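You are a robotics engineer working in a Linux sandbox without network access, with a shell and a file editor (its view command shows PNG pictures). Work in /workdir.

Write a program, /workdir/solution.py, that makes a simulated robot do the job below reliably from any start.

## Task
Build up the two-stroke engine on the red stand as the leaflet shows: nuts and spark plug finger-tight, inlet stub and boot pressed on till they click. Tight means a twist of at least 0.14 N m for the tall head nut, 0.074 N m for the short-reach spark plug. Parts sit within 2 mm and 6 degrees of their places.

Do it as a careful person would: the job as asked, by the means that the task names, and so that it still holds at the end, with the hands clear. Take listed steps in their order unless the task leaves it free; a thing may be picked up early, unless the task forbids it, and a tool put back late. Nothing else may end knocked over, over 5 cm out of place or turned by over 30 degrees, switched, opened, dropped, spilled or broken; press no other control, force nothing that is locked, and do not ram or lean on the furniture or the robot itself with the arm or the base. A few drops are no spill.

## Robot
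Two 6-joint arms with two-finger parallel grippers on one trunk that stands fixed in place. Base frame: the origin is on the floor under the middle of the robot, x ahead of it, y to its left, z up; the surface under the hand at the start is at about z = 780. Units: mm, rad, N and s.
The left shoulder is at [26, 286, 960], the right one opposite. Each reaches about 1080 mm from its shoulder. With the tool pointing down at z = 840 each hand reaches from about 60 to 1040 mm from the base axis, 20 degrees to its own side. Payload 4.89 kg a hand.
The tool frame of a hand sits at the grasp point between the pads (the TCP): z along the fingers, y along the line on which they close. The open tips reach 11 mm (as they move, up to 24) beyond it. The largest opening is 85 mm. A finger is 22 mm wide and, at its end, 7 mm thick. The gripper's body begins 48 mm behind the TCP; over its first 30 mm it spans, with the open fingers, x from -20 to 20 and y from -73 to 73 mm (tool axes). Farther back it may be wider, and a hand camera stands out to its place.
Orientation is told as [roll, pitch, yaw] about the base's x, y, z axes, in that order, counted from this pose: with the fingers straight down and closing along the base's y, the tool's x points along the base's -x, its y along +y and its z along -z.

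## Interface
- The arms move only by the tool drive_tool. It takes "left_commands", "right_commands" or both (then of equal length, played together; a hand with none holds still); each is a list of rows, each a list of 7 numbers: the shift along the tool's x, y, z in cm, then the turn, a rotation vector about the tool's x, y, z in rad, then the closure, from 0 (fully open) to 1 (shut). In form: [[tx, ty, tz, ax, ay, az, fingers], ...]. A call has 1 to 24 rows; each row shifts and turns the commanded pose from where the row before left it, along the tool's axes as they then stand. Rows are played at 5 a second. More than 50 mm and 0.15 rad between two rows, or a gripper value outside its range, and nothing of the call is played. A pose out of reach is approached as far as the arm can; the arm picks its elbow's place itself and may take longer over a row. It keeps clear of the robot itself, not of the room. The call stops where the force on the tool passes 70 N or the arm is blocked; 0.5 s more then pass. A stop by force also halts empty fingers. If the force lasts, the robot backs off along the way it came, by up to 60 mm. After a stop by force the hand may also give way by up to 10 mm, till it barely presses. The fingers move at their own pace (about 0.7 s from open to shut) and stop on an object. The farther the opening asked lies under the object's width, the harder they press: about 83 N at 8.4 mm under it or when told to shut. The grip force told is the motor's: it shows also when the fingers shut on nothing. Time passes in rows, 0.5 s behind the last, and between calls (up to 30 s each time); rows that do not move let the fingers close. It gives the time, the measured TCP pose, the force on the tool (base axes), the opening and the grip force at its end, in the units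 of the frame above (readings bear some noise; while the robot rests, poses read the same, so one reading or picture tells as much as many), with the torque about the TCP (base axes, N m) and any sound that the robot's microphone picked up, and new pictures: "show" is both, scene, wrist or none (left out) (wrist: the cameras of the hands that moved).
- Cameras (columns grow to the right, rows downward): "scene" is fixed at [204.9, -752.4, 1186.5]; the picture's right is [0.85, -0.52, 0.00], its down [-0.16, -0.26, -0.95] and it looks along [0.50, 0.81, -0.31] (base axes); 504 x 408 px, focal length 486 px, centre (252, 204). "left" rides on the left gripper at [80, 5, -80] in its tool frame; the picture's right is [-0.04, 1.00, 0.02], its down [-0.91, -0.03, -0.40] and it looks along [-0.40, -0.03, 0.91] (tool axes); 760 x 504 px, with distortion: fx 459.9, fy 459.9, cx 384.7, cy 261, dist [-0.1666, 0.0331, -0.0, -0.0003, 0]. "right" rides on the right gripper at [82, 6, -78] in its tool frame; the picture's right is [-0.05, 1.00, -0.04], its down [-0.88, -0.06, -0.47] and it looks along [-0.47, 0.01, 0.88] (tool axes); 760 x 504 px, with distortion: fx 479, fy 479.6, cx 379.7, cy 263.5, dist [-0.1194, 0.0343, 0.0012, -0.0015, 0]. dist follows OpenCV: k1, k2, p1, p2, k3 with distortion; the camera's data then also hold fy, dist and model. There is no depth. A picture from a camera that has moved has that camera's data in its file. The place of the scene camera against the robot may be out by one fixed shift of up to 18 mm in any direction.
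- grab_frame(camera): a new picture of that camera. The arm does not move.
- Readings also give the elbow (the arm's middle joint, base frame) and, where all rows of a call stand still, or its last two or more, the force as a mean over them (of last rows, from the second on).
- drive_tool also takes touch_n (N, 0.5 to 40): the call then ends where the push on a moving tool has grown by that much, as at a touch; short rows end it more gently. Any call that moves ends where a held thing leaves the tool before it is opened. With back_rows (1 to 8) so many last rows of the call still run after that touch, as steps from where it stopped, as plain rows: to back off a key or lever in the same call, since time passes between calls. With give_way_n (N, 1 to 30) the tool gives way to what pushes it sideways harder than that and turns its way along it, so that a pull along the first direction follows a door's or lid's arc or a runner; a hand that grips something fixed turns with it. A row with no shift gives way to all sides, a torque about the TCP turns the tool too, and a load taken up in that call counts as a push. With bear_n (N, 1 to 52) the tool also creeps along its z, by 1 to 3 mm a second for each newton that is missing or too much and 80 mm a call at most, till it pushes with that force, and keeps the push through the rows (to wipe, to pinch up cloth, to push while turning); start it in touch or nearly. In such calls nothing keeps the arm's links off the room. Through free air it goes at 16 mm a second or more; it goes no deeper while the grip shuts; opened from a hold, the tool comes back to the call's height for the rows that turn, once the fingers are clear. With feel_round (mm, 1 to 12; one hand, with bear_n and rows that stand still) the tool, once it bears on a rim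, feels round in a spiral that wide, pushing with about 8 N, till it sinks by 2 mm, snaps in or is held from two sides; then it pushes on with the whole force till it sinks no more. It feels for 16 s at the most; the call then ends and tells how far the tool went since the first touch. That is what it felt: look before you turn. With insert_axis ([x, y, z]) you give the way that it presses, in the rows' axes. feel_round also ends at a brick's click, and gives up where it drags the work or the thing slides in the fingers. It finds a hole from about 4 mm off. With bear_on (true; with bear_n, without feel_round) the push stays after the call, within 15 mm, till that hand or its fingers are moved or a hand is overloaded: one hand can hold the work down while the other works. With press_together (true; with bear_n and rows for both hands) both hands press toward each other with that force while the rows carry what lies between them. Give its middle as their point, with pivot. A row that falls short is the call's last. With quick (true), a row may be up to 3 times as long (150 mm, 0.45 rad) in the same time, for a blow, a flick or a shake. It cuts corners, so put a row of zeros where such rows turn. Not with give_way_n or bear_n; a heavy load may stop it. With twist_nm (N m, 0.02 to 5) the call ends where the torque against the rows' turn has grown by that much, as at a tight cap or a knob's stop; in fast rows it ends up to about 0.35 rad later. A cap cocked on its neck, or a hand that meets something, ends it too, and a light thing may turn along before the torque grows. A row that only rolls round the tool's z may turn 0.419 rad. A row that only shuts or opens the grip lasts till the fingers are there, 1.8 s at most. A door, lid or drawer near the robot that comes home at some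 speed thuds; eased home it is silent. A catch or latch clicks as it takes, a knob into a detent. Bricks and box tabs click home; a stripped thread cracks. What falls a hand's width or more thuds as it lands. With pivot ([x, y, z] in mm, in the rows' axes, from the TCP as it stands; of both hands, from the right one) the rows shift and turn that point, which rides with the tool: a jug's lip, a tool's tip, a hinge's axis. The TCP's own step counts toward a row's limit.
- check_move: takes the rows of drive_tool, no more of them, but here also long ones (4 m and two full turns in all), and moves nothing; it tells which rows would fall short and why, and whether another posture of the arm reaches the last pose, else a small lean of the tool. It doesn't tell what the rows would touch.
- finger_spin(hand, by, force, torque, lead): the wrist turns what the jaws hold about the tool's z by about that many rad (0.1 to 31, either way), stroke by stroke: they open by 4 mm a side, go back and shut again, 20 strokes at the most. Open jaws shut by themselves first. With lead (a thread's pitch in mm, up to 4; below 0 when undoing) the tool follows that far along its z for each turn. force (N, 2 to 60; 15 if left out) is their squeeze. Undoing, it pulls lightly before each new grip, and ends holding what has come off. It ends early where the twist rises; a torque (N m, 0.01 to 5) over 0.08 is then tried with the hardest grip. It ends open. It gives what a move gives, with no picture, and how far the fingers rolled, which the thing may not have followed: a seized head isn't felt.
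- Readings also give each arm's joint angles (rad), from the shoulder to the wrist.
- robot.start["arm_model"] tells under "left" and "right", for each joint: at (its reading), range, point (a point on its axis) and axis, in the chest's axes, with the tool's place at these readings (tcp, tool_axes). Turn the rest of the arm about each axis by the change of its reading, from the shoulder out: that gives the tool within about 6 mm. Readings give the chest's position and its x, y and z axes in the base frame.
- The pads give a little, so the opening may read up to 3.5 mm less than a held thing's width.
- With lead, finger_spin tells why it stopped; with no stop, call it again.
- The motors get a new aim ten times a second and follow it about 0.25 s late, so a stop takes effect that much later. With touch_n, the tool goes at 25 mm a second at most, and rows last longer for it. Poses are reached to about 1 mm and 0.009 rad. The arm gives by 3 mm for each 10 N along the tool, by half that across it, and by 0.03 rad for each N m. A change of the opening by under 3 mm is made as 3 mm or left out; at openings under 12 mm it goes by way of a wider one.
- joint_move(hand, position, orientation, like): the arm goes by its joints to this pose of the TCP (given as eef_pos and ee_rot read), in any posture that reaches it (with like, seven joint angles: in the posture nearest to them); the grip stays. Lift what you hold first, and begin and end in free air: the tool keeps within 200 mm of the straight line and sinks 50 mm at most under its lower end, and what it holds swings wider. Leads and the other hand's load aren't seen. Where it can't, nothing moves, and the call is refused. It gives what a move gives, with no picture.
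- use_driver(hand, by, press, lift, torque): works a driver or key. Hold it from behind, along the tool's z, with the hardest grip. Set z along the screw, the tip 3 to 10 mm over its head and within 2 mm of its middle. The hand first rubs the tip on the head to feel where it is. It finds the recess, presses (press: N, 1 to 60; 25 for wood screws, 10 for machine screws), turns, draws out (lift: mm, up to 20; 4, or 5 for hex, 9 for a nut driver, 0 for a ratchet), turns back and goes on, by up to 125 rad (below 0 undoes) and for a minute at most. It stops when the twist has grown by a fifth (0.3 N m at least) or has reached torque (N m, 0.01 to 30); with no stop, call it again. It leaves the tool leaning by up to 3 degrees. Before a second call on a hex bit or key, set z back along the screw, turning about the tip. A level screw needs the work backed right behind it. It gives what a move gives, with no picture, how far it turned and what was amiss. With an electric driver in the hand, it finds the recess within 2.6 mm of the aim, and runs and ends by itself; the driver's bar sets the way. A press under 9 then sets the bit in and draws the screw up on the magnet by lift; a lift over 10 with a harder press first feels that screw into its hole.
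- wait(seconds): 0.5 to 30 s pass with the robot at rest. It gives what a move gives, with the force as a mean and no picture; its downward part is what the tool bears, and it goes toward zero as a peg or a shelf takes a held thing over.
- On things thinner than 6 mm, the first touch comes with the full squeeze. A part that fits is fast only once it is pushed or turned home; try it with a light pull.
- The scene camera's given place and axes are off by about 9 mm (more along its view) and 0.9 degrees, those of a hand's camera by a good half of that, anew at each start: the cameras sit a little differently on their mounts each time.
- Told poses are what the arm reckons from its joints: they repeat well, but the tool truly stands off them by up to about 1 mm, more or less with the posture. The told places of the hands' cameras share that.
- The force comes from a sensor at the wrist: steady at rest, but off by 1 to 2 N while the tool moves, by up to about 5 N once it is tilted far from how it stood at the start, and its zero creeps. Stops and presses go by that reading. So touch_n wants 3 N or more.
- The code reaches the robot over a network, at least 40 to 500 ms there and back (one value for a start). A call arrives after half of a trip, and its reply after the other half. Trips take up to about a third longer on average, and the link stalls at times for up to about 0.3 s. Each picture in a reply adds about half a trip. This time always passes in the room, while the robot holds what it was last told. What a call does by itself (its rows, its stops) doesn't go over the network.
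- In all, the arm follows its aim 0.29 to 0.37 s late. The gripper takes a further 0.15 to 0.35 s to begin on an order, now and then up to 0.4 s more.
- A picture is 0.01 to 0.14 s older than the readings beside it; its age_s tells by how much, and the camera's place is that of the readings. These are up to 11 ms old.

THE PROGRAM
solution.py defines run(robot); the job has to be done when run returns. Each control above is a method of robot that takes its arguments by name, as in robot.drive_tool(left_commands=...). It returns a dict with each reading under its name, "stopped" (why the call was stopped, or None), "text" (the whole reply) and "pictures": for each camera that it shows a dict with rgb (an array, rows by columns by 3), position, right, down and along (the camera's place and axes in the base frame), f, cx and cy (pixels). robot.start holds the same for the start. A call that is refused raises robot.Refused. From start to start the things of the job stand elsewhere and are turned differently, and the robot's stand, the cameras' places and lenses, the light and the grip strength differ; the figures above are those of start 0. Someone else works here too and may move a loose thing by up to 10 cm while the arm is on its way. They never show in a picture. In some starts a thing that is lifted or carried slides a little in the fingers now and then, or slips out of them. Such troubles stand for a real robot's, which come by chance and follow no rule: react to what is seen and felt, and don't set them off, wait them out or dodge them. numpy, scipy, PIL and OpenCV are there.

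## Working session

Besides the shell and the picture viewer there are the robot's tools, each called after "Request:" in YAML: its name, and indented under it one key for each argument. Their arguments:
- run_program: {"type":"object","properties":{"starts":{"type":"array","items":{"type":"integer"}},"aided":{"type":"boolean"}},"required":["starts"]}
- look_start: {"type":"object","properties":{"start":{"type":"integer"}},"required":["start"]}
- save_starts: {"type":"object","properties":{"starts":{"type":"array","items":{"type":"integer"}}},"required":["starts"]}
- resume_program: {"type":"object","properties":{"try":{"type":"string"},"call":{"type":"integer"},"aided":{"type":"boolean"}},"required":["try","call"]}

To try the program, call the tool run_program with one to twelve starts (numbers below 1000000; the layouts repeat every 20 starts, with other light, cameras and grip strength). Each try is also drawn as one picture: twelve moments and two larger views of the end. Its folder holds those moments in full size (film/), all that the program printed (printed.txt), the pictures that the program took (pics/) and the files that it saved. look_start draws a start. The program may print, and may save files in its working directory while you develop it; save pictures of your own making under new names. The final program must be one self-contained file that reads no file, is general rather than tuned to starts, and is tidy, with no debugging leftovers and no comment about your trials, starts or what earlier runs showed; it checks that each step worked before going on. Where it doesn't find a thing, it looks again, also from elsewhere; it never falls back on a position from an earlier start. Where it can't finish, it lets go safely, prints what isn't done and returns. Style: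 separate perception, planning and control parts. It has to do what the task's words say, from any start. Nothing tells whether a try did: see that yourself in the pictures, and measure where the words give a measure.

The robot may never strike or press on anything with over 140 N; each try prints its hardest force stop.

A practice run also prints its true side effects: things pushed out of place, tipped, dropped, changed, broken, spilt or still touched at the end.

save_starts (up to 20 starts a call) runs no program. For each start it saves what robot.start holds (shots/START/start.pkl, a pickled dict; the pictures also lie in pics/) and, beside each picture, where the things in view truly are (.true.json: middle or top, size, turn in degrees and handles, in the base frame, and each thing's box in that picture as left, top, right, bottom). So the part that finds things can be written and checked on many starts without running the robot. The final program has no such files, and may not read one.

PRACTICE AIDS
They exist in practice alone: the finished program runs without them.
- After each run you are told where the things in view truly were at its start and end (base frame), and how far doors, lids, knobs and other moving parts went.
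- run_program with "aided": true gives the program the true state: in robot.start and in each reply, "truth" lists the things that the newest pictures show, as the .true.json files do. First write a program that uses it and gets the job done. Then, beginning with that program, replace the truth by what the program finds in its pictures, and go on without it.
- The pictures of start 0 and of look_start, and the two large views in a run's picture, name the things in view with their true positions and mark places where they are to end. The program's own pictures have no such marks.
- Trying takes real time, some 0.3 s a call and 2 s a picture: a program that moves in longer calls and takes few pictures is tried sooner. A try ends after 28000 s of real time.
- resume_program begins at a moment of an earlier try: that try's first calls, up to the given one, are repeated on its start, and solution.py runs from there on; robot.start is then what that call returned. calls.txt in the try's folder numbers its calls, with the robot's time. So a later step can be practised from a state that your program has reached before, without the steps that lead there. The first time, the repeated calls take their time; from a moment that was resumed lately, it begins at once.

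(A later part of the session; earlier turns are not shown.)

```bash
cd /workdir; cat dev/odd.sh; cat dev/st.sh; cat mk.sh; cat dev/x2.py; dev/odd.sh '037*' 170 14
```

```text
#!/bin/bash
# the non-routine lines of runs
for d in /workdir/runs/$1; do echo "== $(basename $d)"; awk '/^STEP/{s=$2} /^  [a-zA-Z]/&&!/^  (engine|cal|search|exhaust|File)/||/thud|crack|DETOUR|^Stopped|Error|left the tool|fe[0-9]/{sub(/^ +/,""); print s": "substr($0,1,'${2:-80}')}' $d/printed.txt | uniq -c | head -${3:-30} | sed 's/^ *1 //'; done
#!/bin/bash
# st.sh RUN step [lines]: the log of one step
awk '/^STEP/{on=($2=='$2')} on' /workdir/runs/$1/printed.txt | sed 's/^ *//; s/  */ /g' | cut -c1-${4:-125} | head -${3:-40}
#!/bin/bash
# mk.sh            -> the final program;  mk.sh dev/x.py ... -> library + helpers + experiment
cd /workdir
if [ $# = 0 ]; then cat src/*.py > solution.py; else cat src/*.py dev/dbg.py "$@" > solution.py; fi
python3 -m py_compile solution.py
STOP_AT=99
== 037_start220
1: 259  d[0.1 0.1 0.4] F[0.1 1.8 0.4] Tz0.00 w25.5/16 the held thing left the tool; the commanded pose is now the measured o 
2: 336  d[ 82.6 264.5 166.1] F[-0.7  0.6  0.6] Tz0.03 w0.0/48 the held thing left the tool; the commanded pose is now the measured o 
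2: the dowel slipped out
3: the fingers cannot get at the dowel
3: plan DETOUR dowel [686. -78. 796.] 10.4/2.4 a1.57 h9 p1.5 s0 open 8.0 fall 0.0
3: the dowel is gone from its place
      5 3: the fingers cannot get at the dowel
3: the dowel is gone from its place
      3 3: the fingers cannot get at the dowel
3: plan DETOUR dowel [621. -97. 793.] 14.6/6.6 a1.57 h9 p1.5 s0 open 8.0 fall 0.0
3: the fingers missed the dowel
3: Stopped: the dowel could not be taken. Not done: dowel, base gasket, barrel, head gasket, head, washer, washer, washer, washer, nut, nut, nut, nut, spark plug, boot.
== 037_start221
6: 544  d[ -0.1   0.7 134. ] F[-0.3 -0.2 -0.8] Tz-0.02 w67.9/0 the held thing left the tool; the commanded pose is now the measured o 
6: stopped in row 6 (left hand): the held thing left the tool; the commanded pose is now the measured one
6: plan DETOUR head gasket [277. 403. 799.] 17.6/12.7 a-1.20 h3.7 p3.3 s-8 open 8.0 fall 0.0
15: plan DETOUR nut [ 505. -255.  790.] 4.9/2.1 a-2.07 h7 p1 s0 open 8.0 fall 0.0
17: plan DETOUR boot [ 432. -134.  801.] 4.4/2.1 a-1.57 h20 p3 s0 open 8.0 fall 0.0
17: 1738  d[ 0.2  0.  -0.6] F[ 0.4 -0.3  0.5] Tz-0.03 w15.7/7 the held thing left the tool; the commanded pose is now the measured o 
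17: 1774  d[ 0.2 -0.7  0.1] F[ 0.8 -0.7  0.8] Tz0.04 w14.5/12 the held thing left the tool; the commanded pose is now the measured o 
== 037_start222
14: plan DETOUR nut [ 385. -318.  803.] 4.9/2.2 a1.57 h10 p1 s0 E open 8.0 fall 0.0
15: plan DETOUR nut [ 549. -370.  803.] 4.3/1.7 a2.07 h7 p1 s0 open 8.0 fall 0.0
15: the nut is gone from its place
15: 1428 heard: thud
15: the nut is not on its thread
15: plan DETOUR nut [390.  69. 793.] 6.2/3.1 a1.57 h10 p1.5 s0 open 8.0 fall 0.0
15: the fingers don't get down to the nut
15: the fingers cannot get at the nut
15: plan DETOUR nut [390.  69. 793.] 8.8/5.7 a2.07 h7 p1 s0 open 8.0 fall 0.0
== 037_start226
2: 302 be8,fe3.5 d[-0.9  1.  -2.2] F[-1.3 -5.1  7.9] Tz-0.08 w9.3/58  
3: 388 be8,fe3.5 d[ 1.7  0.6 -2.1] F[-3.   6.5  6.3] Tz0.10 w9.3/58  
8: 648 be8,fe3.5 d[-0.5 -1.3 -3.9] F[-0.6  5.5  8.6] Tz-0.05 w13.9/34  
9: 698 be8,fe3.5 d[-0.4 -1.7 -3.8] F[-2.7  5.6  7.1] Tz-0.03 w13.9/35  
12: 821 be8,fe3.5 d[-1.5 -2.1 -3.9] F[ 2.4 -3.7  5.6] Tz-0.27 w12.7/46  
13: 1003 be8,fe3.5 d[-0.7 -1.8 -3.6] F[ 1.5 -2.5  7.9] Tz-0.34 w12.7/46  
14: plan DETOUR nut [ 420. -245.  793.] 4.5/1.8 a1.57 h10 p1 s0 E open 8.0 fall 0.0
14: the nut is gone from its place
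15: plan DETOUR nut [ 530. -361.  793.] 4.5/1.9 a1.57 h10 p1 s0 E open 8.0 fall 0.0
15: 1395 be8,fe3.5 d[-0.4 -0.8 -2.8] F[ 2.3 -3.   7.4] Tz-0.33 w12.7/46  
17: plan DETOUR boot [ 500. -307.  796.] 4.0/1.9 a1.57 h20 p3 s0 open 8.0 fall 0.0
== 037_start227
11: plan DETOUR spark plug [ 560. -232.  803.] 3.9/0.2 a1.07 h42 p4 s0 open 8.0 fall 0.0
11: the spark plug is gone from its place
12: the nut has moved
14: plan DETOUR nut [585. -89. 800.] 4.7/2.1 a1.57 h10 p1 s0 E open 8.0 fall 0.0
15: plan DETOUR nut [ 730. -270.  800.] 5.0/2.3 a1.57 h10 p1 s7 E open 8.0 fall 0.0
15: 1273  d[ 0.2 -0.1 23.2] F[ 0.1  0.1 -0.2] Tz-0.03 w11.5/0 the held thing left the tool; the commanded pose is now the measured o 
15: the nut slipped out
15: plan DETOUR nut [ 730. -271.  800.] 5.5/2.9 a1.57 h10 p1.5 s-8 open 8.0 fall 0.0
16: the spark plug has moved
== 037_start228
1: 254  d[0.1 0.4 0.5] F[0.6 0.9 0.4] Tz0.01 w28.7/4 the held thing left the tool; the commanded pose is now the measured o 
14: the nut has moved
15: the nut has moved
15: 1448 be8,fe3.5 d[ 0.  -0.7 -0.1] F[-0.5  2.  -0.4] Tz-0.02 w14.8/34 it sank and bears again, or is held from two sides; the commanded pose 
== 037_start229
2: 276  d[  0.2  69.1 172.7] F[-0.5  0.4  0. ] Tz-0.02 w0.0/43 the held thing left the tool; the commanded pose is now the measured o 
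2: the dowel slipped out
3: plan DETOUR dowel [444. -73. 791.] 8.8/2.5 a1.57 h7 p1 s0 E open 8.0 fall 0.0
4: the base gasket slipped out
13: 1140 be8,fe3.5 d[ 0.4 -0.6 -4.4] F[-0.2  0.7 -1.8] Tz-0.05 w4.9/0 the held thing left the tool; the commanded pose is now the measured o 
13: the nut slipped out
15: plan DETOUR nut [ 496. -200.  793.] 4.8/2.1 a-1.57 h10 p1 s0 E open 8.0 fall 0.0
== 037_start230
0: the fingers cannot get at the reed block
0: the reed block is gone from its place
0: the fingers cannot get at the reed block
      2 0: the reed block is gone from its place
0: the fingers cannot get at the reed block
0: plan DETOUR reed block [641. -92. 800.] 13.0/9.0 a-2.30 h27 p4 s0 open 8.0 fall 0.0
0: the reed block is gone from its place
0: 2072  d[-0.5 -0.5 36.9] F[ 1.7 -1.9  0.3] Tz0.09 w16.4/0 the held thing left the tool; the commanded pose is now the measured o 
0: the reed block slipped out
1: 2334  d[-0.1  0.   0.7] F[ 0.8 -2.1  1.7] Tz-0.02 w28.7/4 the held thing left the tool; the commanded pose is now the measured o 
13: the nut has moved
13: plan DETOUR nut [ 586. -216.  794.] 4.8/2.1 a-1.57 h10 p1 s0 E open 8.0 fall 0.0
14: the nut has moved
14: plan DETOUR nut [ 615. -215.  794.] 3.6/1.1 a1.57 h10 p1.5 s0 open 8.0 fall 0.0
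== 037_start232
4: the base gasket slipped out
      3 9: the washer has moved
12: the nut has moved
12: plan DETOUR nut [ 779. -286.  797.] 4.7/2.0 a1.57 h10 p1.5 s8 open 8.0 fall 0.0
12: the nut has moved
12: plan DETOUR nut [ 737. -262.  797.] 3.7/1.0 a1.57 h10 p1.5 s0 open 8.0 fall 0.0
13: plan DETOUR nut [ 670. -151.  789.] 4.8/1.9 a2.07 h7 p1 s0 open 8.0 fall 0.0
14: plan DETOUR nut [ 780. -287.  797.] 5.0/2.3 a1.57 h10 p1.5 s-8 open 8.0 fall 0.0
16: the spark plug has moved
17: plan DETOUR boot [ 740. -150.  797.] 4.2/1.9 a1.57 h20 p3 s0 open 8.0 fall 0.0
17: the boot has moved
17: plan DETOUR boot [ 742. -146.  797.] 4.4/2.1 a2.07 h20 p3 s0 open 8.0 fall 0.0
17: the boot has moved
== 037_start233
1: 245  d[-0.8 -0.3 30.8] F[ 0.3 -0.1 -0.2] Tz-0.04 w18.9/0 the held thing left the tool; the commanded pose is now the measured o 
2: 291 be8,fe3.5 d[-0.3 -0.3 -1.5] F[1.8 0.7 1.2] Tz-0.04 w9.2/41 it sank and bears again, or is held from two sides; the commanded pose 
14: plan DETOUR nut [ 494. -288.  779.] 4.9/2.3 a1.57 h10 p1 s0 E open 8.0 fall 0.0
15: plan DETOUR nut [502. -52. 779.] 5.2/2.4 a1.57 h10 p-2.5 s0 E open 8.0 fall 0.0
17: the boot has moved
17: 1642 be8,fe3.5 d[-3.  -3.5 -3.3] F[ 0.5 -0.9  1.4] Tz0.04 w16.8/19 it sank and bears again, or is held from two sides; the commanded pose 
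== 037_start236
2: the fingers don't get down to the dowel
2: 373 be8,fe3.5 d[-2.7 -3.7 -2.8] F[-6.1 -5.6  8.2] Tz-0.04 w10.0/55  
2: the fingers don't get round the dowel
3: plan DETOUR dowel [ 764. -191.  800.] 4.6/1.9 a0.00 h9 p3 s-7 open 8.0 fall 0.0
3: the dowel is gone from its place
13: the nut has moved
13: plan DETOUR nut [ 707. -128.  799.] 4.6/1.8 a2.07 h7 p1 s0 open 8.0 fall 0.0
14: plan DETOUR nut [ 683. -323.  800.] 5.0/2.3 a1.57 h10 p-2.5 s0 E open 8.0 fall 0.0
15: plan DETOUR nut [ 791. -324.  799.] 8.4/5.8 a1.57 h10 p1.5 s0 open 4.0 fall 0.0
== 037_start239
0: 217 be8,fe3.5 d[ 0.6 -1.6 -3.8] F[ 0.4 -1.4 -0.3] Tz-0.08 w21.6/50 it sank and bears again, or is held from two sides; the commanded pose 
0: 228 be8,fe3.5 d[-1.7 -0.6 -3.1] F[0.8 1.  0.6] Tz-0.04 w21.6/51 it sank and bears again, or is held from two sides; the commanded pose 
1: 294  d[-0.4 -0.3 31.6] F[ 0.1  0.5 -0.4] Tz-0.02 w18.8/0 the held thing left the tool; the commanded pose is now the measured o 
13: the nut has moved
13: 1046 be8,fe3.5 d[-0.5 -0.4  0.2] F[-5.1 -5.7  4.4] Tz-0.45 w13.9/38  
13: 1068 be8,fe3.5 d[0.  0.7 0.2] F[-1.7  2.7 -1. ] Tz-0.40 w13.9/39 it sank and bears again, or is held from two sides; the commanded pose 
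13: 1084 be8,fe3.5 d[ 0.3 -0.2  0.1] F[-0.1  4.3  0.8] Tz-0.35 w13.9/39 it sank and bears again, or is held from two sides; the commanded pose 
13: the nut does not go on
13: 1154 be8,fe3.5 d[0.  0.2 0. ] F[-0.3  2.4  2.2] Tz-0.30 w13.7/33 it sank and bears again, or is held from two sides; the commanded pose 
```

```bash
cd /workdir; cat src/j_job.py src/h_looks.py src/e_world.py
```

```text
# =====================================================================================
# The job
# =====================================================================================

def fetch(fitter, step, failed):
    """Takes up one part of the step's kind, if need be by way of a free spot. Returns how it can go on its seat."""
    bench = fitter.bench
    for _ in range(12):
        fitter.locate(step.kind)
        for arm in fitter.by_preference():
            planner = Planner(bench, step, arm.linkage, failed)
            transfer = planner.choose()
            if transfer.thing:
                break
        try:
            if transfer.thing:
                fitter.use(arm.side)
                fitter.take(transfer.thing, transfer.grasp)
                if transfer.to_seat:
                    return planner.placing(fitter.load.grasp) or transfer.placing
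                fitter.put_down(fitter.load.grasp.tool_at(transfer.placing.part), transfer.placing.part)
            elif bench.nested(step.kind):
                fitter.fish_out(bench.nested(step.kind))
                fitter.survey_tray()
            else:
                print(f"  the fingers cannot get at the {step.kind.name}")
                for thing in bench.of_kind(step.kind):
                    bench.doubt(thing)
        except Moved as news:
            print(f"  {news}")
        except Setback as setback:
            print(f"  {setback}")
            fitter.free_hand()
            if transfer.thing:
                failed.append((transfer.grasp.grip, transfer.grasp.tool_at(transfer.thing.pose)))
            if step.kind in SMALL_PARTS and not fitter.astray:
                fitter.survey_tray()
    raise Unfinished(f"the {step.kind.name} could not be taken")


def carry_out(fitter, step):
    """Does one step of the leaflet, and sees that the part sits as it should."""
    bench = fitter.bench
    fitter.use("right" if step.kind in SMALL_PARTS else "left")
    for arm in fitter.arms.values():
        arm.clicked = False
    offset, failed = None, []       # the part's pose relative to its seat, once it is seen there
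    for _ in range(6):
        redone = placed = offset is not None
        fastened = False
        try:
            if not placed:
                fitter.put_on(step, fetch(fitter, step, failed))
                placed = True
            if step.pitch:
                fitter.screw_home(step, offset.p[2] if redone else step.rests)
            elif step.snug:
                fitter.push_home(step, offset.p[2] if redone else step.rests)
            elif step.clicks or redone:
                fitter.press_on(step, offset.p[2] if redone else step.meets)
            fastened = True
        except Setback as setback:
            print(f"  {setback}")
            fitter.free_hand()
        offset = fitter.inspect(step, placed)
        if offset is None:
            fitter.astray = Thing(step.kind, bench.seat(step)) if placed else fitter.astray
            continue
        fitter.astray = None
        if offset.p[2] < (step.slack if redone else 1.7) and (fastened or not (step.clicks or step.pitch)):
            bench.fitted[step] = bench.engine.inverse() @ bench.seat(step) @ offset
            return
    raise Unfinished(f"the {step.kind.name} does not get onto its seat")


def run(robot):
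    fitter = Fitter(robot)
    try:
        fitter.survey()
        for step in STEPS:
            carry_out(fitter, step)
            print(f"{step.kind.name}: on")
    except Exception as reason:     # whatever it is, the hand has to let go safely
        left = [step.kind.name for step in STEPS if not fitter.bench or step not in fitter.bench.fitted]
        print(f"Stopped: {reason}. Not done: {', '.join(left)}.")
        fitter.free_hand()
    with suppress(Setback):
        fitter.park()
# =====================================================================================
# Control: getting about and looking
# =====================================================================================

ROUND_ENGINE = [(-1.3, 0.2), (0, 0.65), (0, -0.4), (1.3, 0.2), (0.6, 0.5), (0, 0.15), (-0.6, 0.5), (-0.9, 0.8), (0.9, 0.8)]
FROM_ABOVE = [(1.4, -0.1), (0, 0.2), (0, -0.9), (-1.4, -0.1), (-0.7, 0.1), (0.7, 0.1), (0, -0.3), (0, 0.5)]
CLOSE_PAIR = [(-0.7, 0.15), (0.7, 0.15), (0.6, 0.5), (-0.6, 0.5), (0, 0.6)]
STRAIGHT_DOWN = [(0, -0.45), (1.4, -0.45), (-1.4, -0.45), (2.6, -0.45), (0, 0)]
ROUND_BARREL = [(0, -0.55), (0, -0.95), (1.6, 0.0), (0, 0.2), (-1.6, 0.0), (-0.8, 0.1), (0.8, 0.1), (2.4, 0.0)]
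SMALL_PARTS = (REED, STUB, DOWEL, WASHER, NUT, PLUG, BOOT)
LARGE_PARTS = (BASE_GASKET, BARREL, HEAD_GASKET, HEAD)
TABLE_Z = 780.0                 # roughly; only for aiming the first pictures
RACK_SIDE = (-30, 260, 0)       # likewise: the large parts lie to the left of the engine, the small ones to its right


class Unfinished(Exception):
    """The job cannot go on."""


class Scout:
    """Moves one hand at a time over the bench, and keeps what is known of the bench up to date."""

    def __init__(self, robot):
        self.arms = {side: Arm(robot, side) for side in ("left", "right")}
        self.arm, self.bench = self.arms["left"], None

    def use(self, side):
        """Goes on with this hand, with the other one out of its way."""
        if self.arm.side != side:
            self.park()
            self.arm = self.arms[side]

    def by_preference(self):
        """Both arms, the one in use first."""
        return sorted(self.arms.values(), key=lambda arm: arm is not self.arm)

    def park(self):
        self.go(self.arm.linkage.parked)

    def go(self, goal, carried=np.zeros((0, 3))):
        """Moves the hand over all that is in the way. `carried` are points on its load, in the tool's frame."""
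        arm = self.arm
        for _ in range(3):
            way = route(arm.linkage, self.relief(), arm.pose, goal, arm.asked_width, carried)
            stopped = arm.swing(way, 32 if len(carried) else 45)
            if stopped and (len(carried) and arm.emptied or "left the tool" not in stopped):
                raise Setback(stopped)
            if norm(goal.p - arm.pose.p) < 8:
                return
        raise Setback("the hand does not get to its place")

    def relief(self):
        """The heights of all that is known to stand about; before anything is known, a safe level."""
        return self.bench.relief(self.bench.engine.p, 2.0) if self.bench else Relief(TABLE_Z + 240, [], np.zeros(3), 2.0, cells=2)

    def look(self, target, distance, angles, count):
        """Pictures of the target from the first so many of these angles that the hand can get to."""
        arm, relief, views = self.arm, self.relief(), []
        arm.asked_width = OPEN
        for pose in viewpoints(arm.linkage, relief, arm.camera, target, distance, angles):
            with suppress(Setback):
                self.go(pose)
                views.append(arm.picture())
            if len(views) == count:
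                break
        return views

    def look_over(self, centre, reach=220):
        """Pictures from four sides of the bench round a centre."""
        return self.look(at_height(centre, self.bench.engine.p[2]), reach * self.arm.focal / 305, FROM_ABOVE, 4)

    def survey(self):
        """Calibrates both hands' cameras and finds the engine, the boards and the parts."""
        self.survey_tray(self.survey_right())
        self.survey_left()

    def survey_right(self):
        """Finds the engine and the tray. Returns the pictures of the tray."""
        self.use("right")
        rough, far_view = self.seek_engine()
        engine_views = self.look(rough(UP * 90), 310, ROUND_ENGINE, 5)
        calibrate([far_view] + engine_views)
        self.bench = bench = Bench(find_engine(rough, engine_views).pose)
        tray, tray_views = self.seek_tray()
        tray_views += self.look_over(tray.pose.p)
        calibrate([far_view] + engine_views + tray_views)
        engine = find_engine(bench.engine, engine_views)
        if engine.sureness < 0.9:
            raise Unfinished("the engine is not seen clearly")
        bench.engine, bench.boards[TRAY] = engine.pose, tray
        return tray_views

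    def survey_tray(self, views=None):
        """Finds the tray and the small parts that are still wanted, afresh."""
        bench, centre = self.bench, self.bench.boards[TRAY].pose.p
        views = views or self.look_over(centre)
        bench.boards[TRAY] = bench.find_tray(centre, 72, views)
        bench.loose = [thing for thing in bench.loose if thing.kind not in SMALL_PARTS]
        wanted = Counter(step.kind for step in STEPS if step.kind in SMALL_PARTS and step not in bench.fitted)
        self.note([thing for thing in bench.search(wanted, centre, 210, views) if thing.sureness > 0.87])

    def survey_left(self):
        self.use("left")
        bench = self.bench
        centre = bench.engine.p + RACK_SIDE
        views = self.look(centre, 0.95 * self.arm.focal, [(0, -0.3), (0, 0), (0, 0.3)], 1) + self.look_over(centre)
        calibrate(views + self.look(bench.engine(UP * 90), 310, ROUND_ENGINE, 4))
        self.note([thing for thing in bench.search(Counter(LARGE_PARTS), centre, (260, 190), views) if thing.sureness > 1])

    def note(self, things):
        """Adds newly found things to what is known of the bench."""
        self.bench.loose += things
        if RACK not in self.bench.boards and all(map(self.bench.of_kind, GASKETS)):
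            self.bench.place_rack()
        for thing in things:
            if thing.kind is BARREL:
                self.seek_exhaust(thing)

    def seek_exhaust(self, barrel):
        """Looks at the barrel from more and more sides, till it is plain which way round it stands."""
        views = []
        for angles in ROUND_BARREL:
            views += self.look(barrel.middle, 270, [angles], 1)
            barrel.pose, lead = exhaust_side(barrel, views)
            if lead > 40:
                return
        if lead < 0:
            self.bench.doubt(barrel)    # it is upside down, or no barrel at all

    def seek_engine(self):
        for x, y in ((600, 0), (450, 0), (750, 0), (600, -200), (600, 200)):
            for view in self.look(np.array([x, y, TABLE_Z]), 540, [(-0.5, 0.1), (0, 0.35)], 1):
                engine = spot_engine(view, TABLE_Z)
                if engine.sureness > 0.95:
                    return engine.pose, view
        raise Unfinished("the engine is not found")

    def seek_tray(self):
        for shift in ((-40, -260, 0), (-160, -260, 0), (80, -260, 0), (-40, -420, 0)):
            centre = self.bench.engine.p + shift
            views = self.look(centre, 0.95 * self.arm.focal, [(0, -0.3), (0, 0), (0, 0.3)], 1)
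            tray = views and self.bench.find_tray(centre, 150, views)
            if tray and tray.sureness > 1:
                return tray, views
        raise Unfinished("the tray is not found")

    def haunts(self, kind):
        """Where to look for a thing of this kind, as centres and reaches: its board first, then farther afield."""
        tray, engine = self.bench.boards[TRAY].pose.p, self.bench.engine.p
        home = tray if kind in SMALL_PARTS else engine + RACK_SIDE
        corners = np.array([(-1, -1, 0), (1, -1, 0), (1, 1, 0), (-1, 1, 0)])
        return ([(home, 220), (engine, 220)] + [(home + 65 * corner, 150) for corner in corners]
                + [(middle + 150 * corner, 220) for middle in (home, engine) for corner in corners])

    def seek(self, kind, haunts):
        """Looks for one more thing of a kind in each of these places in turn. Returns whether it is found."""
        best = Thing(kind, self.bench.engine)
        for tried, (centre, reach) in enumerate(haunts):
            views = self.look_over(centre, reach)
            best = best_of([best, *(views and self.bench.search({kind: 1}, centre, reach, views))])
            if best.sureness > 0.95 - 0.02 * tried:
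                self.note([best])
                return True
        return False

    def inspect(self, step, expected):
        """Looks at the step's seat. Returns the part's pose relative to the seat, or None if it isn't there."""
        bench = self.bench
        target = bench.seat(step)(UP * step.kind.height)
        views = self.look(target, 200, CLOSE_PAIR, 2)
        if not views:
            raise Unfinished(f"the seat of the {step.kind.name} cannot be seen")
        bench.follow_engine(views, target, [(step.kind.shape, bench.seat(step))])
        seen = bench.on_seat(step, views)
        return bench.seat(step).inverse() @ seen.pose if seen.sureness > (0.65 if expected else 1.02) else None


# =====================================================================================
# Perception: what is known of the bench
# =====================================================================================

def spot_engine(view, table_z):
    """The engine, roughly, in one picture from afar."""
    places = busiest(CRANKCASE, grid(view.on_level([view.centre], table_z)[0], 280, 9), [view], 0.5)
    guesses = sweep(CRANKCASE.shape, stances(CRANKCASE, 1.0), places, [view], 9, 6)
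    return measure_engine(guesses, [view], 0)


def measure_engine(guesses, views, rise):
    doubt = leeway((9, 9, rise), (0, 0, 0.2), 0.05)
    poses = [fit(CRANKCASE.shape, guess, views, doubt, (), (12, 9, 6, 4, 3, 2, 2), np.zeros(3)) for guess in guesses]
    return best_of(Thing(CRANKCASE, pose, support(CRANKCASE.shape, pose, views)) for pose in poses)


def find_engine(rough, views):
    """The engine's place and size, from calibrated views and a rough pose."""
    poses = [Pose(UP * z, rough.R, size) for size in (0.95, 1.0, 1.05) for z in range(-24, 25, 6)]
    engine = measure_engine(sweep(CRANKCASE.shape, poses, grid(rough.p, 48, 6), views, 6, 3), views, 9)
    return measure_engine(turned_about(engine.pose, engine.pose.p, 4), views, 9)   # deck and studs are square


class Bench:
    """The engine with the parts put on it so far, the two boards, and the parts that still lie about."""

    def __init__(self, engine):
        self.engine = engine                    # its pose; the origin is on the table
        self.fitted = {}                        # for each step done, the part's pose in the engine's frame
        self.boards = {}                        # the tray, the rack, and for each kind of gasket its trestle
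        self.loose = []
        self.doubted = []                       # things that a close look did not bear out

    def of_kind(self, kind):
        return [thing for thing in self.loose if thing.kind is kind]

    def engine_shape(self):
        shape = Shape().join(CRANKCASE.shape)
        for step, pose in self.fitted.items():
            shape.join(step.kind.shape, pose)
        return shape

    def covers(self):
        return [(self.engine_shape(), self.engine)]

    def bodies(self, things):
        return self.covers() + [(thing.kind.shape, thing.pose) for thing in [*self.boards.values(), *things]]

    def relief(self, centre, cell, *without):
        bodies = self.bodies(thing for thing in self.loose if thing not in without)
        known = np.vstack([[(0, -700, 0), (0, 700, 0)]] + [pose(shape.corners[0]) for shape, pose in self.bodies(self.loose)])
        return Relief(self.engine.p[2], bodies, centre, cell, known)

    def seat(self, step):
        """The pose in which the step's part belongs."""
        foot = np.array(step.seat, float)
        for done, pose in self.fitted.items():
            if done.kind is step.on:
                foot[:2] = pose(UP * (foot[2] + step.meets - pose.p[2]))[:2]
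        return self.engine @ Pose(foot)

    def follow_engine(self, views, about, covers=(), shift=4.0):
        """Corrects the engine's pose by what the pictures show of it round a point. Returns how well it then fits."""
        about = self.engine.inverse()(about)
        shape = self.engine_shape().near(about, 110)
        doubt = leeway((shift, shift, 0.0), (0, 0, shift / 100))
        guesses, reaches = [self.engine], (4, 3, 2, 2)
        if shift > 1:
            middle = at_height(self.engine(about), self.engine.p[2] + 100)
            turned = [Pose(np.zeros(3), turn_z(yaw)) @ self.engine.shifted(-middle) for yaw in (-0.06, 0, 0.06)]
            guesses, reaches = guesses + sweep(shape, turned, grid(middle, 21, 3), views, 3, 2), (9, 6, 4, 3, 2, 2)
        poses = [fit(shape, guess, views, doubt, covers, reaches, about) for guess in guesses]
        scores = [support(shape, pose, views, covers) for pose in poses]
        if max(scores) > 0.25:
            self.engine = poses[np.argmax(scores)]
        return max(scores)

    def follow_nest(self, view):
        """Corrects the tray's pose by what a picture shows of its nest. Returns how it has slid."""
        tray, before = self.boards[TRAY], self.boards[TRAY].pose
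        tray.pose = fit(TRAY.shape.near(NEST.p, 45), before, [view], leeway((2, 2, 0), (0, 0, 0.02)), (), (9, 6, 4, 3, 2))
        return tray.pose @ before.inverse()

    def on_seat(self, step, views):
        """The part that the pictures show on the step's seat, or on the way down to it."""
        kind, seat, covers = step.kind, self.seat(step), self.covers()
        doubt = leeway((1, 1, 3), (0.02, 0.02, 0.03 if kind.folds else 0.3))
        best = Thing(kind, seat)
        for z in np.arange(0, step.meets, 3):
            if z < 8 or best.sureness < 1:
                guesses = rolled(kind, seat @ Pose(UP * z))
                poses = [fit(kind.shape, guess, views, doubt, covers, (4, 3, 2, 2)) for guess in guesses]
                best = best_of([best] + [rated(kind, pose, views, covers) for pose in poses])
        return best_of([best, refine(kind, best.pose, views, covers, **LOOSELY)]) if kind in GASKETS else best

    def search(self, wanted, centre, reach, views):
        """Finds things that rest on the table, the tray or the engine, or across a low edge."""
        covers = self.covers() + [(TRAY.shape, self.boards[TRAY].pose)]
        ground = Relief(self.engine.p[2], covers, centre, 2.0, cells=400)
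        fitted = [Thing(step.kind, self.engine @ pose) for step, pose in self.fitted.items()]
        known = [*self.loose, *self.boards.values(), *fitted, Thing(CRANKCASE, self.engine)]
        known += [Thing(WASHER, self.seat(step)) for step in STEPS if step.kind is WASHER]   # bare seats look alike

        def places_for(kind):
            places = grid(at_height(centre, 0), reach, kind.step)
            for thing in known:
                if thing.kind is kind:
                    places = places[norm((places - thing.middle)[:, :2]) > 8]
            low, high = ground.heights(places, -6), ground.heights(places, 20)
            edge = (high - low > 4) & (high - low < 18)
            levels = np.r_[ground.heights(places), high[edge], (low + high)[edge] / 2]
            return np.vstack([places, places[edge], places[edge]]) + np.outer(levels, UP)

        def judged(thing):
            thing = grounded(thing, ground.heights(thing.middle[None])[0], views, covers)
            return credited(thing, ground, views, covers, self.doubted)

        seen = []
        for kind, count in wanted.items():
            things = [judged(thing) for thing in candidates(kind, places_for(kind), views, self.engine.scale, count, covers)]
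            likeliest = pick_out({kind: count + 2}, things, known)
            unsure = [thing for thing in likeliest if thing.sureness < 1.2]
            seen += things + [judged(tipped(thing, views, covers)) for thing in unsure if len(likeliest) - len(unsure) < count]
        return pick_out(wanted, seen, known)

    def find_tray(self, centre, reach, views):
        places = grid(at_height(centre, self.engine.p[2]), reach, TRAY.step)
        guesses = sweep(TRAY.shape, stances(TRAY, self.engine.scale), places, views, TRAY.step, 8)
        level = dict(rise=0.0, tilt=0.0)
        return best_of(right_way_round(refine(TRAY, guess, views, **level), views, **level) for guess in guesses)

    def place_rack(self):
        """The rack lies under the two gaskets."""
        scale = self.engine.scale
        base, head = (self.of_kind(kind)[0].pose.p - UP * TRESTLE.height * scale for kind in GASKETS)
        for key, kind, place in ((RACK, RACK, base), (BASE_GASKET, TRESTLE, base), (HEAD_GASKET, TRESTLE, head)):
            self.boards[key] = Thing(kind, Pose(place, turn_z(heading(base - head)), scale))

    def doubt(self, thing):
        """Forgets a thing that was not to be had where it was seen."""
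        self.loose.remove(thing)
        self.doubted.append(thing)

    def nested(self, kind):
        """The thing of this kind that lies in the tray's nest, if any."""
        to_nest = (self.boards[TRAY].pose @ NEST).inverse()
        return next((thing for thing in self.of_kind(kind) if all(np.abs(to_nest(thing.middle)[:2]) < NEST_ROOM)), None)

    def free_perches(self, thing):
        """The raised places from which a flat thing can be taken by its edges, each with what it costs."""
        board, spots = PERCHES[thing.kind]
        others = [other.middle for other in self.loose if other is not thing]
        spots = self.boards[board].pose(spots) if board in self.boards else []
        return [(spot, min(k, 1.5)) for k, spot in enumerate(spots) if all(norm(spot - at) > 20 for at in others)]

    def free_spots(self, without, count):
        """Places on and beside the tray where a thing can be put down, each with how crowded it is."""
        tray = self.boards[TRAY].pose
        relief = self.relief(tray.p, 2.0, without)
        spots = tray(grid(np.array([40.0, 0.0, 0.0]), (140, 100), 10))
        spots[:, 2] = relief.heights(spots)
        spots = spots[(relief.heights(spots, 14) - relief.heights(spots, -14) < 0.5) & (spots[:, 2] < tray.p[2] + 11)]
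        room = sum(relief.heights(spots, r) - relief.heights(spots, -min(r, 32)) < 0.5 for r in (20, 26, 32, 40, 50))
        crowding, found = 0.4 * (5 - room) + norm(spots - without.middle) / 1000, []
        for k in np.argsort(crowding):
            if len(found) < count and all(norm(spots[k] - spot) > 35 for spot, _ in found):
                found.append((spots[k], crowding[k]))
        return found
```

```bash
cd /workdir; cat src/f_steps.py src/f_room.py
```

```text
# =====================================================================================
# Planning: the leaflet's steps, and how to take each part to its seat
# =====================================================================================

@dataclass(eq=False)
class Step:
    """One part to be put on. Heights are those of the part's foot over its seat."""
    kind: Kind
    seat: tuple                 # in the engine's frame
    meets: float                # height at which it meets the stud, spigot or hole that guides it
    rests: float = 0.0          # height at which it stays till it is pressed or turned home
    may_fall: float = 0.0       # how far it may slide down by itself, where the fingers can't follow
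    slack: float = 3.0          # height at which it may seem to stand when it has been pressed down again
    pushed: float = 0.0         # force with which it is pushed onto its seat before the fingers let go
    on: Kind = CRANKCASE        # the part that centres it
    pitch: float = 0.0          # of its thread
    torque: float = 0.0         # N m; well over the least that counts as tight
    clicks: bool = False
    snug: bool = False          # whether it has to be taken again by its top and pushed the last of the way


STEPS = [
    Step(REED, (INLET[0], 0, 55), 25, may_fall=16, pushed=8),
    Step(STUB, (INLET[0], 0, 84), 11, rests=1.3, on=REED, clicks=True),
    *[Step(DOWEL, (x, y, 87), 103, may_fall=90, snug=True) for x, y in STUDS[:2]],
    Step(BASE_GASKET, (0, 0, 92), 98, may_fall=40, slack=10),
    Step(BARREL, (0, 0, 80.2), 96.8, pushed=15),
    Step(HEAD_GASKET, (0, 0, 159.2), 30.8, may_fall=12),
    Step(HEAD, (0, 0, 160.4), 29.6),
    *[Step(WASHER, (x, y, 178.4), 11.6, may_fall=9.0) for x, y in STUDS],
    *[Step(NUT, (x, y, 180), 10, rests=5.4, pitch=1.0, torque=0.26) for x, y in STUDS],
    Step(PLUG, (0, 0, 161.3), 10.3, rests=7.4, on=HEAD, pitch=1.25, torque=0.16),
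    Step(BOOT, (0, 0, 197.4), 24.9, rests=1.5, on=PLUG, clicks=True),
]


@dataclass(frozen=True)
class Grip:
    """A way to hold a part, told by a spot on its axis (or in its wall) that comes between the pads."""
    width: float
    angle: float                # between the fingers and the axis; the camera is on the low side if above 0
    height: float               # of the spot over the part's foot
    past: float                 # how far the tips go past the spot
    aside: float                # how far the spot lies toward the camera
    cost: float
    sides: int = 24             # from how many sides round the axis it can be taken
    wall: float = 0.0           # the spot's distance from the axis
    endwise: bool = False       # whether the pads press on the part's two ends
    phase: float = 0.0          # where round the axis the first of its sides is
    scraping: bool = False      # whether the tips' corners scrape a flat thing off the ground; that is a weak hold


def grips(width, angles, heights, pasts, asides=(0,), cost=0.0, wall=0.0, **rest):
    """Every mix of these choices, with the camera on either side. Later choices cost more."""
    found = []
    for choice in product(*map(enumerate, (angles, heights, pasts, asides))):
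        ranks, (angle, height, past, aside) = zip(*choice)
        for sign in (1, -1):
            extra = 0.5 * sum(ranks) + 0.3 * (sign * angle < 0)
            found.append(Grip(width, sign * angle, height, past, sign * aside, cost + extra, wall=sign * wall, **rest))


ACROSS = np.pi / 2
SCRAPES = [Grip(15, angle, 3.7, 3.3, -8, cost, scraping=True) for angle, cost in ((-1.2, 10.0), (-1.0, 14.0))]
GASKET_GRIPS = (grips(76, [0], [0], [3.2], sides=4) + grips(76, [0.25, 0.45], [0], [4], cost=1.5, sides=4)
                + grips(76, [0], [0], [3.2, 2], [0, 10, 20], 4.0, sides=4) + [replace(grip, width=76, sides=4) for grip in SCRAPES])
GRIPS = {
    REED: grips(21.7, [0], [33], [2.5]) + grips(21.7, [0.6, 1.0], [35], [3.5], [7], 1.0)
    + grips(46, [0, 0.6, 0.9, 1.25, 2.3], [27], [4], [0, 7], 1.5, sides=2)
    + grips(40, [0, 0.6, 0.9, 1.25, 2.3], [27], [4], [0, 7], 1.5, sides=2, phase=ACROSS),
    STUB: grips(30.6, [0], [17, 24], [5], [0, 6]) + grips(30.6, [0.5, 0.85, 1.1], [22], [4], cost=1.0)
    + grips(30.6, [ACROSS, 2.3], [16], [4], cost=2.0) + grips(32, [ACROSS], [16], [0], cost=2.0, endwise=True),
    DOWEL: grips(9.9, [0.5], [10.5, 11.5], [2.5], [4, 7]) + grips(9.9, [0], [9, 12], [3], [0, 7], 1.0)
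    + grips(9.9, [1.25, ACROSS, 1.0, 0.7], [9], [1.5], cost=1.0) + grips(14, [ACROSS], [7], [1], [0, 7], 2.0, endwise=True),
    BASE_GASKET: GASKET_GRIPS,
    BARREL: grips(24.4, [0], [59], [4], sides=4, wall=29.8) + grips(24.4, [0.3, 0.45], [66], [4], cost=1.5, sides=4, wall=29.8),
    HEAD_GASKET: GASKET_GRIPS,
    HEAD: grips(22.9, [0], [17], [4], sides=2, wall=30.8) + grips(22.9, [0.3, 0.45], [19], [4], cost=1.5, sides=2, wall=30.8),
    WASHER: grips(15, [0], [0], [2], [0, 4, 7]) + SCRAPES,
    NUT: grips(14, [0, 0.5], [14], [5, 2], [0, 7]) + grips(14, [1.25, 1.07], [10, 13], [1.5])
    + grips(14, [1.25, 1.07], [15.5], [1.5], cost=7.0)
    + grips(14, [ACROSS], [10], [1.5], [0, 8, -8, 13, -13], 1.0) + grips(14, [2.07, 2.3], [7], [1], cost=1.5)
    + grips(14, [0.7, 2.45], [10], [1], cost=3.5) + grips(20, [ACROSS], [10], [1, -2.5], [0, 7], 1.5, endwise=True),
    PLUG: grips(12.4, [0], [46], [6]) + grips(12.4, [1.07, 0.85, 1.25], [42, 47], [4, 1.5])
    + grips(12.4, [ACROSS], [40], [2], [0, 8], 1.5) + grips(23, [ACROSS], [22], [3], [0, 7, -7], 2.0)
    + grips(61, [ACROSS], [30.5], [3], [0, 7], 3.0, endwise=True),
    BOOT: grips(19, [0], [38], [6]) + grips(19, [1.07, 0.85, 1.25], [33, 37], [4, 1.5])
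    + grips(20.6, [ACROSS, 2.07, 2.3], [20, 10, 32], [3], cost=1.5) + grips(44, [ACROSS], [22], [2], [0, 7], 8.0, endwise=True),
}
SQUEEZE = {STUB: 4.5, BOOT: 5, HEAD_GASKET: 3, BARREL: 4.5, HEAD: 4.5, REED: 7, DOWEL: 8, WASHER: 7, NUT: 8, PLUG: 8}
PRESSES = {                     # where the fingertips go on a part's top to press it down
    REED: grips(12, [0], [40], [0]),
    STUB: grips(20, [0], [32], [0]),
    DOWEL: grips(9.9, [0.5, 0.7], [13], [2.5], [4, 0]),
    BASE_GASKET: grips(52, [0, 0.3], [1.2], [0], sides=4),
    BARREL: grips(44, [0, 0.3], [79], [0], sides=4),
    HEAD_GASKET: grips(46, [0, 0.3], [1.2], [0], sides=4),
    HEAD: grips(46, [0, 0.3], [23.6], [0], sides=4),
    WASHER: grips(7.5, [0], [1.6], [0]),
    BOOT: grips(0, [0], [44], [0]),
}
CRAMP = {7: 0.0, 4: 0.3, 2.5: 0.8, 1.5: 2.0, 0.5: 5.0, 0: 9.0, -1.5: 20.0}   # cost of having so many mm to spare


@dataclass
class Grasp:
    grip: Grip
    held: Pose                  # the part in the tool's frame
    cost: float
    opening: float = OPEN

    @property
    def width(self):
        return self.grip.width * self.held.scale

    def tool_at(self, part):
        tool = part @ self.held.inverse()
        return Pose(tool.p, tool.R)


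@dataclass
class Placing:
    part: Pose
    fall: float                 # how far over that pose the fingers have to let go
    cost: float


@dataclass
class Transfer:
    cost: float = np.inf
    thing: Thing = None
    grasp: Grasp = None
    placing: Placing = None
    to_seat: bool = True


def cheapest(options, default=None):
    return min(options, key=lambda option: option.cost, default=default)


def by_cost(options):
    return sorted(options, key=lambda option: option.cost)


def grasps(thing, choices):
    """The ways to put these grips on the thing from above with the fingers closing about level, the best first."""
    pose, found = thing.pose, []
    for grip in choices:
        first = heading(pose.R[2]) if grip.sides > 4 else grip.phase
        for k in range(grip.sides):
            R = tool_axes(first + 2 * np.pi * k / grip.sides, grip.angle) @ turn_z(ACROSS * grip.endwise)
            _, closing, down = (pose.R @ R)[2]
            if abs(closing) < 0.36 and down < (-0.3 if grip.scraping else -0.6):
                spot = (UP * grip.height + grip.wall * R[:, 1]) * pose.scale
                tool = Pose(spot - R @ [grip.aside, 0, tip_reach(grip.width * pose.scale) - grip.past], R)
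                cost = grip.cost + 12 * abs(closing) + 3 * (1 + down) * grip.endwise
                found.append(Grasp(grip, replace(tool.inverse(), scale=pose.scale), cost))
    return by_cost(found)


def with_room(grasp, thing, linkage, relief, gaps=(8, 4)):
    """The grasp with the opening that fits where the thing lies, and what that costs; None if there is no room."""
    tool, found = grasp.tool_at(thing.pose), []
    if linkage.reaches(tool) and linkage.reaches(tool.shifted(UP * 40)):
        shut = arm_points(linkage, tool, grasp.width)
        for gap, extra in zip(gaps, (0.0, 0.8)):
            opening = min(grasp.width + gap, OPEN)
            points = arm_points(linkage, tool, opening)
            for margin, cramp in CRAMP.items():
                if relief.rise(points, margin) < 0.6 and relief.rise(shut, min(margin, 0)) < 0.6:
                    found.append(replace(grasp, opening=opening, cost=grasp.cost + extra + cramp + linkage.strain(tool)))
                    break
    return cheapest(found)


def placings(grasp, poses, may_fall, linkage, relief):
    """Those of the poses to which the part can be taken when it is held so."""
    for pose in poses:
        tool = grasp.tool_at(pose)
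        above = tool.shifted(UP * (relief.heights(pose.p[None], 40)[0] + 15 - pose.p[2]))
        if linkage.reaches(tool) and linkage.reaches(above):
            points = arm_points(linkage, tool, min(grasp.width + 7, OPEN))
            least = max(0.0, relief.rise(arm_points(linkage, tool, grasp.width)))
            strain = linkage.strain(above) + 10 * max(0.0, tool.axis[2] + 0.4)
            for margin in (7, 4, 2.5, 1.5):
                fall = max(least, relief.rise(points, margin))
                if fall <= may_fall + 0.6:
                    yield Placing(pose, fall, CRAMP[margin] + 0.12 * fall + strain)


def following(tool, before, after):
    """The tool's pose for a thing that turns out to lie otherwise."""
    R = rolled_like(before.kind, after.pose, before.pose).R @ before.pose.R.T
    return Pose(after.middle + R @ (tool.p - before.middle), R @ tool.R)


def turned_about(pose, middle, count):
    """The pose, turned in so many even steps about the upright through a point."""
    turns = [turn_z(2 * np.pi * k / count) for k in range(count)]
    return [Pose(middle - R @ middle, R) @ pose for R in turns]


def bracing(bench, linkage, point, way, busy):
    """A pose in which shut fingers hold the tray down against a push at a point, clear of the `busy` places."""
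    tray, busy = bench.boards[TRAY].pose, KDTree(busy)
    relief = bench.relief(tray.p, 1.0)
    spots = tray(grid(UP * BOARD_Z, 96, 6))
    spots = spots[(relief.heights(spots, 13) < spots[:, 2] + 0.5) & (norm(spots - point) > 130)]
    for spot in sorted(spots, key=lambda spot: norm(np.cross(spot - point, way)) + 0.3 * norm(spot - point)):
        patch = Thing(TRAY, Pose(spot))
        for grasp in grasps(patch, grips(0, [0.3, 0.55], [5.5], [0], sides=12)):
            tool = grasp.tool_at(patch.pose)
            points = arm_points(linkage, tool, 0)
            if linkage.reaches(tool) and relief.rise(points, 2.5) < 0.6:
                if all(np.isinf(busy.query(points + UP * z, distance_upper_bound=30)[0]).all() for z in (0, 60, 120)):
                    return tool


class Planner:
    """Chooses, for one step and one arm, which thing to take, how, and where to."""

    def __init__(self, bench, step, linkage, failed=()):
        self.bench, self.step, self.linkage, self.failed = bench, step, linkage, failed
        seat = bench.seat(step).shifted(UP * step.rests * bench.engine.scale)
        self.seats = turned_about(seat, seat.p, step.kind.folds or 24)
        self.relief = bench.relief(seat.p, 0.5)
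        self._placings = {}

    def grasps(self, thing):
        """The ways to take the thing; those like one that has failed in this step count as worse."""
        def penalty(grasp):
            return sum((grip == grasp.grip) + (grasp.tool_at(thing.pose).R[:, 1] @ tool.R[:, 1]) ** 8 for grip, tool in self.failed)

        return by_cost(replace(grasp, cost=grasp.cost + penalty(grasp)) for grasp in grasps(thing, GRIPS[thing.kind]))

    def pressing(self, gaps=(0,)):
        """How to put the fingertips on the seated part; None if there is no room for that."""
        part = Thing(self.step.kind, self.bench.seat(self.step).shifted(UP * 2))
        options = (with_room(grasp, part, self.linkage, self.relief, gaps) for grasp in grasps(part, PRESSES[part.kind]))
        return cheapest(filter(None, options))

    def placing(self, grasp):
        return cheapest(placings(grasp, self.seats, self.step.may_fall * self.bench.engine.scale, self.linkage, self.relief))

    def direct(self, thing, relief):
        """The best way to take the thing straight to its seat."""
        best = Transfer()
        for grasp in self.grasps(thing):
            key = (grasp.grip, tuple(grasp.held.R[0].round(2)) if thing.kind.folds else None)
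            if grasp.cost >= best.cost:
                break
            if key not in self._placings:
                self._placings[key] = not grasp.grip.scraping and self.placing(grasp)
            placing = self._placings[key]
            grasp = placing and grasp.cost + placing.cost < best.cost and with_room(grasp, thing, self.linkage, relief)
            if grasp and grasp.cost + placing.cost < best.cost:
                best = Transfer(grasp.cost + placing.cost, thing, grasp)
        return replace(best, placing=self.placing(best.grasp)) if best.grasp else best

    def detour(self, thing):
        """The best way to move the thing to a free spot, from which it is easier to take."""
        kind, relief = thing.kind, self.bench.relief(thing.middle, 0.5, thing)
        options = by_cost(filter(None, (with_room(grasp, thing, self.linkage, relief) for grasp in self.grasps(thing))))
        tilt = min(np.radians(kind.tilts), key=lambda tilt: abs(tilt - min(thing.pose.tilt, ACROSS)))
        moves, spots = [], self.bench.free_perches(thing) if kind in PERCHES else self.bench.free_spots(thing, 3)
        relief = self.bench.relief(spots[0][0], 0.5, thing) if spots else None
        for grasp, (spot, crowding) in product(options[:3], spots):
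            side = grasp.held.R[2] if grasp.grip.angle else -thing.pose.R[2]
            rest = resting(kind, turn_y(tilt) @ turn_z(-heading(side)), thing.pose.scale).shifted(spot)
            ways = [cheapest(placings(grasp, [pose], 1.5, self.linkage, relief)) for pose in turned_about(rest, spot, 8)]
            moves += [Transfer(2.0 + grasp.cost + crowding + way.cost, thing, grasp, way, False) for way in ways if way]
        moves = by_cost(moves)[:16]
        if kind is self.step.kind:
            for move in moves:
                move.cost += self.direct(Thing(kind, move.placing.part), relief).cost
        return cheapest([Transfer(), *moves])

    def choose(self):
        things = self.bench.of_kind(self.step.kind)
        best = cheapest([self.direct(thing, self.bench.relief(thing.middle, 0.5, thing)) for thing in things], Transfer())
        for thing in things:
            if best.cost > 5 and thing.kind not in (BARREL, HEAD):
                best = cheapest([best, self.detour(thing)])
        for thing, other in product(things, self.bench.loose):
            if best.cost > 7 and 0 < norm(other.middle - thing.middle) < 70 and len(other.kind.tilts) > 1:
                best = cheapest([best, self.clearing(thing, other)])
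        return best

    def clearing(self, thing, other):
        """Moves another thing out of the way of the one that is wanted."""
        freed = self.direct(thing, self.bench.relief(thing.middle, 0.5, thing, other))
        if freed.cost > 4.5:
            return Transfer()
        detour = self.detour(other)
        return replace(detour, cost=detour.cost + freed.cost)


# =====================================================================================
# Planning: room for the hand
# =====================================================================================

class Relief:
    """The heights of all that stands on the bench, on a square grid round a centre."""

    def __init__(self, table_z, bodies, centre, cell, known=None, cells=1200):
        self.cell, self.origin = cell, centre[:2] - cell * cells / 2
        heights = np.full((cells, cells), table_z, np.float32)
        for corners in sorted((pose(c) for shape, pose in bodies for c in shape.corners), key=lambda c: c[:, 2].max()):
            self._fill(heights, corners, corners[:, 2].max())
        if known is not None:
            # Away from the ground that has been looked over, tall things may stand.
            away = cv2.distanceTransform(self._fill(np.ones((cells, cells), np.uint8), known, 0), cv2.DIST_L2, 3)
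            heights = np.maximum(heights, np.float32(table_z) + np.clip(2 * (away * cell - 90), 0, 300))
        self._grown = {0: heights}

    def _fill(self, image, points, value):
        outline = np.round((points[:, :2] - self.origin) / self.cell * 16).astype(np.int32)
        return cv2.fillConvexPoly(image, cv2.convexHull(outline), float(value), shift=4)

    def heights(self, points, margin=0):
        """The height under each point, with every outline grown (or shrunk) by the margin."""
        if margin not in self._grown:
            size = 2 * round(abs(margin) / self.cell) + 1
            form = cv2.MORPH_ELLIPSE if size < 60 else cv2.MORPH_RECT
            reshape = cv2.dilate if margin > 0 else cv2.erode
            self._grown[margin] = reshape(self._grown[0], cv2.getStructuringElement(form, (size, size)))
        heights = self._grown[margin]
        columns, rows = np.clip(np.round((points[:, :2] - self.origin) / self.cell), 0, len(heights) - 1).astype(int).T
        return heights[rows, columns]

    def rise(self, points, margin=0):
        """How far the points would have to be raised to be clear."""
        return float(np.max(self.heights(points, margin) - points[:, 2]))


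def box_points(low, high, spacing):
    points = np.array(list(product(*(np.linspace(a, b, int((b - a) / spacing) + 2) for a, b in zip(low, high)))))
    return points[(np.isclose(points, low) | np.isclose(points, high)).any(1)]


@lru_cache(maxsize=None)
def hand_points(width):
    """Points on the gripper and its camera, in the tool's frame."""
    finger = np.vstack([box_points((-half, near, back), (half, far, tip), spacing)
                        for (half, near, far, back, tip), spacing in zip(finger_boxes(width), (2, 2.5, 4, 4))])
    bevel = np.abs(finger[:, 0]) + finger[:, 2] > tip_reach(width) + 9.4
    link = np.linspace((width / 2 + 31, tip_reach(width) - 47), (62 + 7 * width / OPEN, -61 - 27 * width / OPEN), 14)
    finger = np.vstack([finger[~bevel], [(x, y, z) for x in range(-14, 15, 4) for y, z in link]])
    body = [np.c_[disc(78, sides=60), np.full(60, z)] for z in range(-80, -200, -8)]
    return np.vstack([finger, finger * [1, -1, 1], *body, box_points((40, -22, -120), (66, 22, -92), 4),
                      box_points((64, -24, -115), (108, 28, -66), 4)])


def arm_points(linkage, pose, width):
    return np.vstack([pose(hand_points(round(width))), linkage.knuckles(pose)])


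def route(linkage, relief, start, goal, width, carried):
    """Poses that lead up, across and down to the goal, well over all that stands in between."""
    level = 18 + max(pose.p[2] + relief.rise(np.vstack([arm_points(linkage, pose, width), pose(carried)]), 16)
                     for pose in [start, *linkage.between(start, goal, 15.0)])
    return [pose.shifted(UP * max(0.0, level - pose.p[2])) for pose in (start, goal)] + [goal]


def viewpoints(linkage, relief, camera, target, distance, angles):
    """Free tool poses that turn the camera on the target, one for each pair of a yaw and a lean that can be had."""
    outward = heading(target - linkage.base)
    for yaw, lean in angles:
        R = tool_axes(outward + yaw, lean)
        for factor in (1.0, 1.12, 1.25, 1.4):
            pose = Pose(target - R @ camera(unit([0, -0.12, 1]) * distance * factor), R)
            if linkage.reaches(pose) and relief.rise(arm_points(linkage, pose, OPEN), 16) < -10:
                yield pose
                break
```

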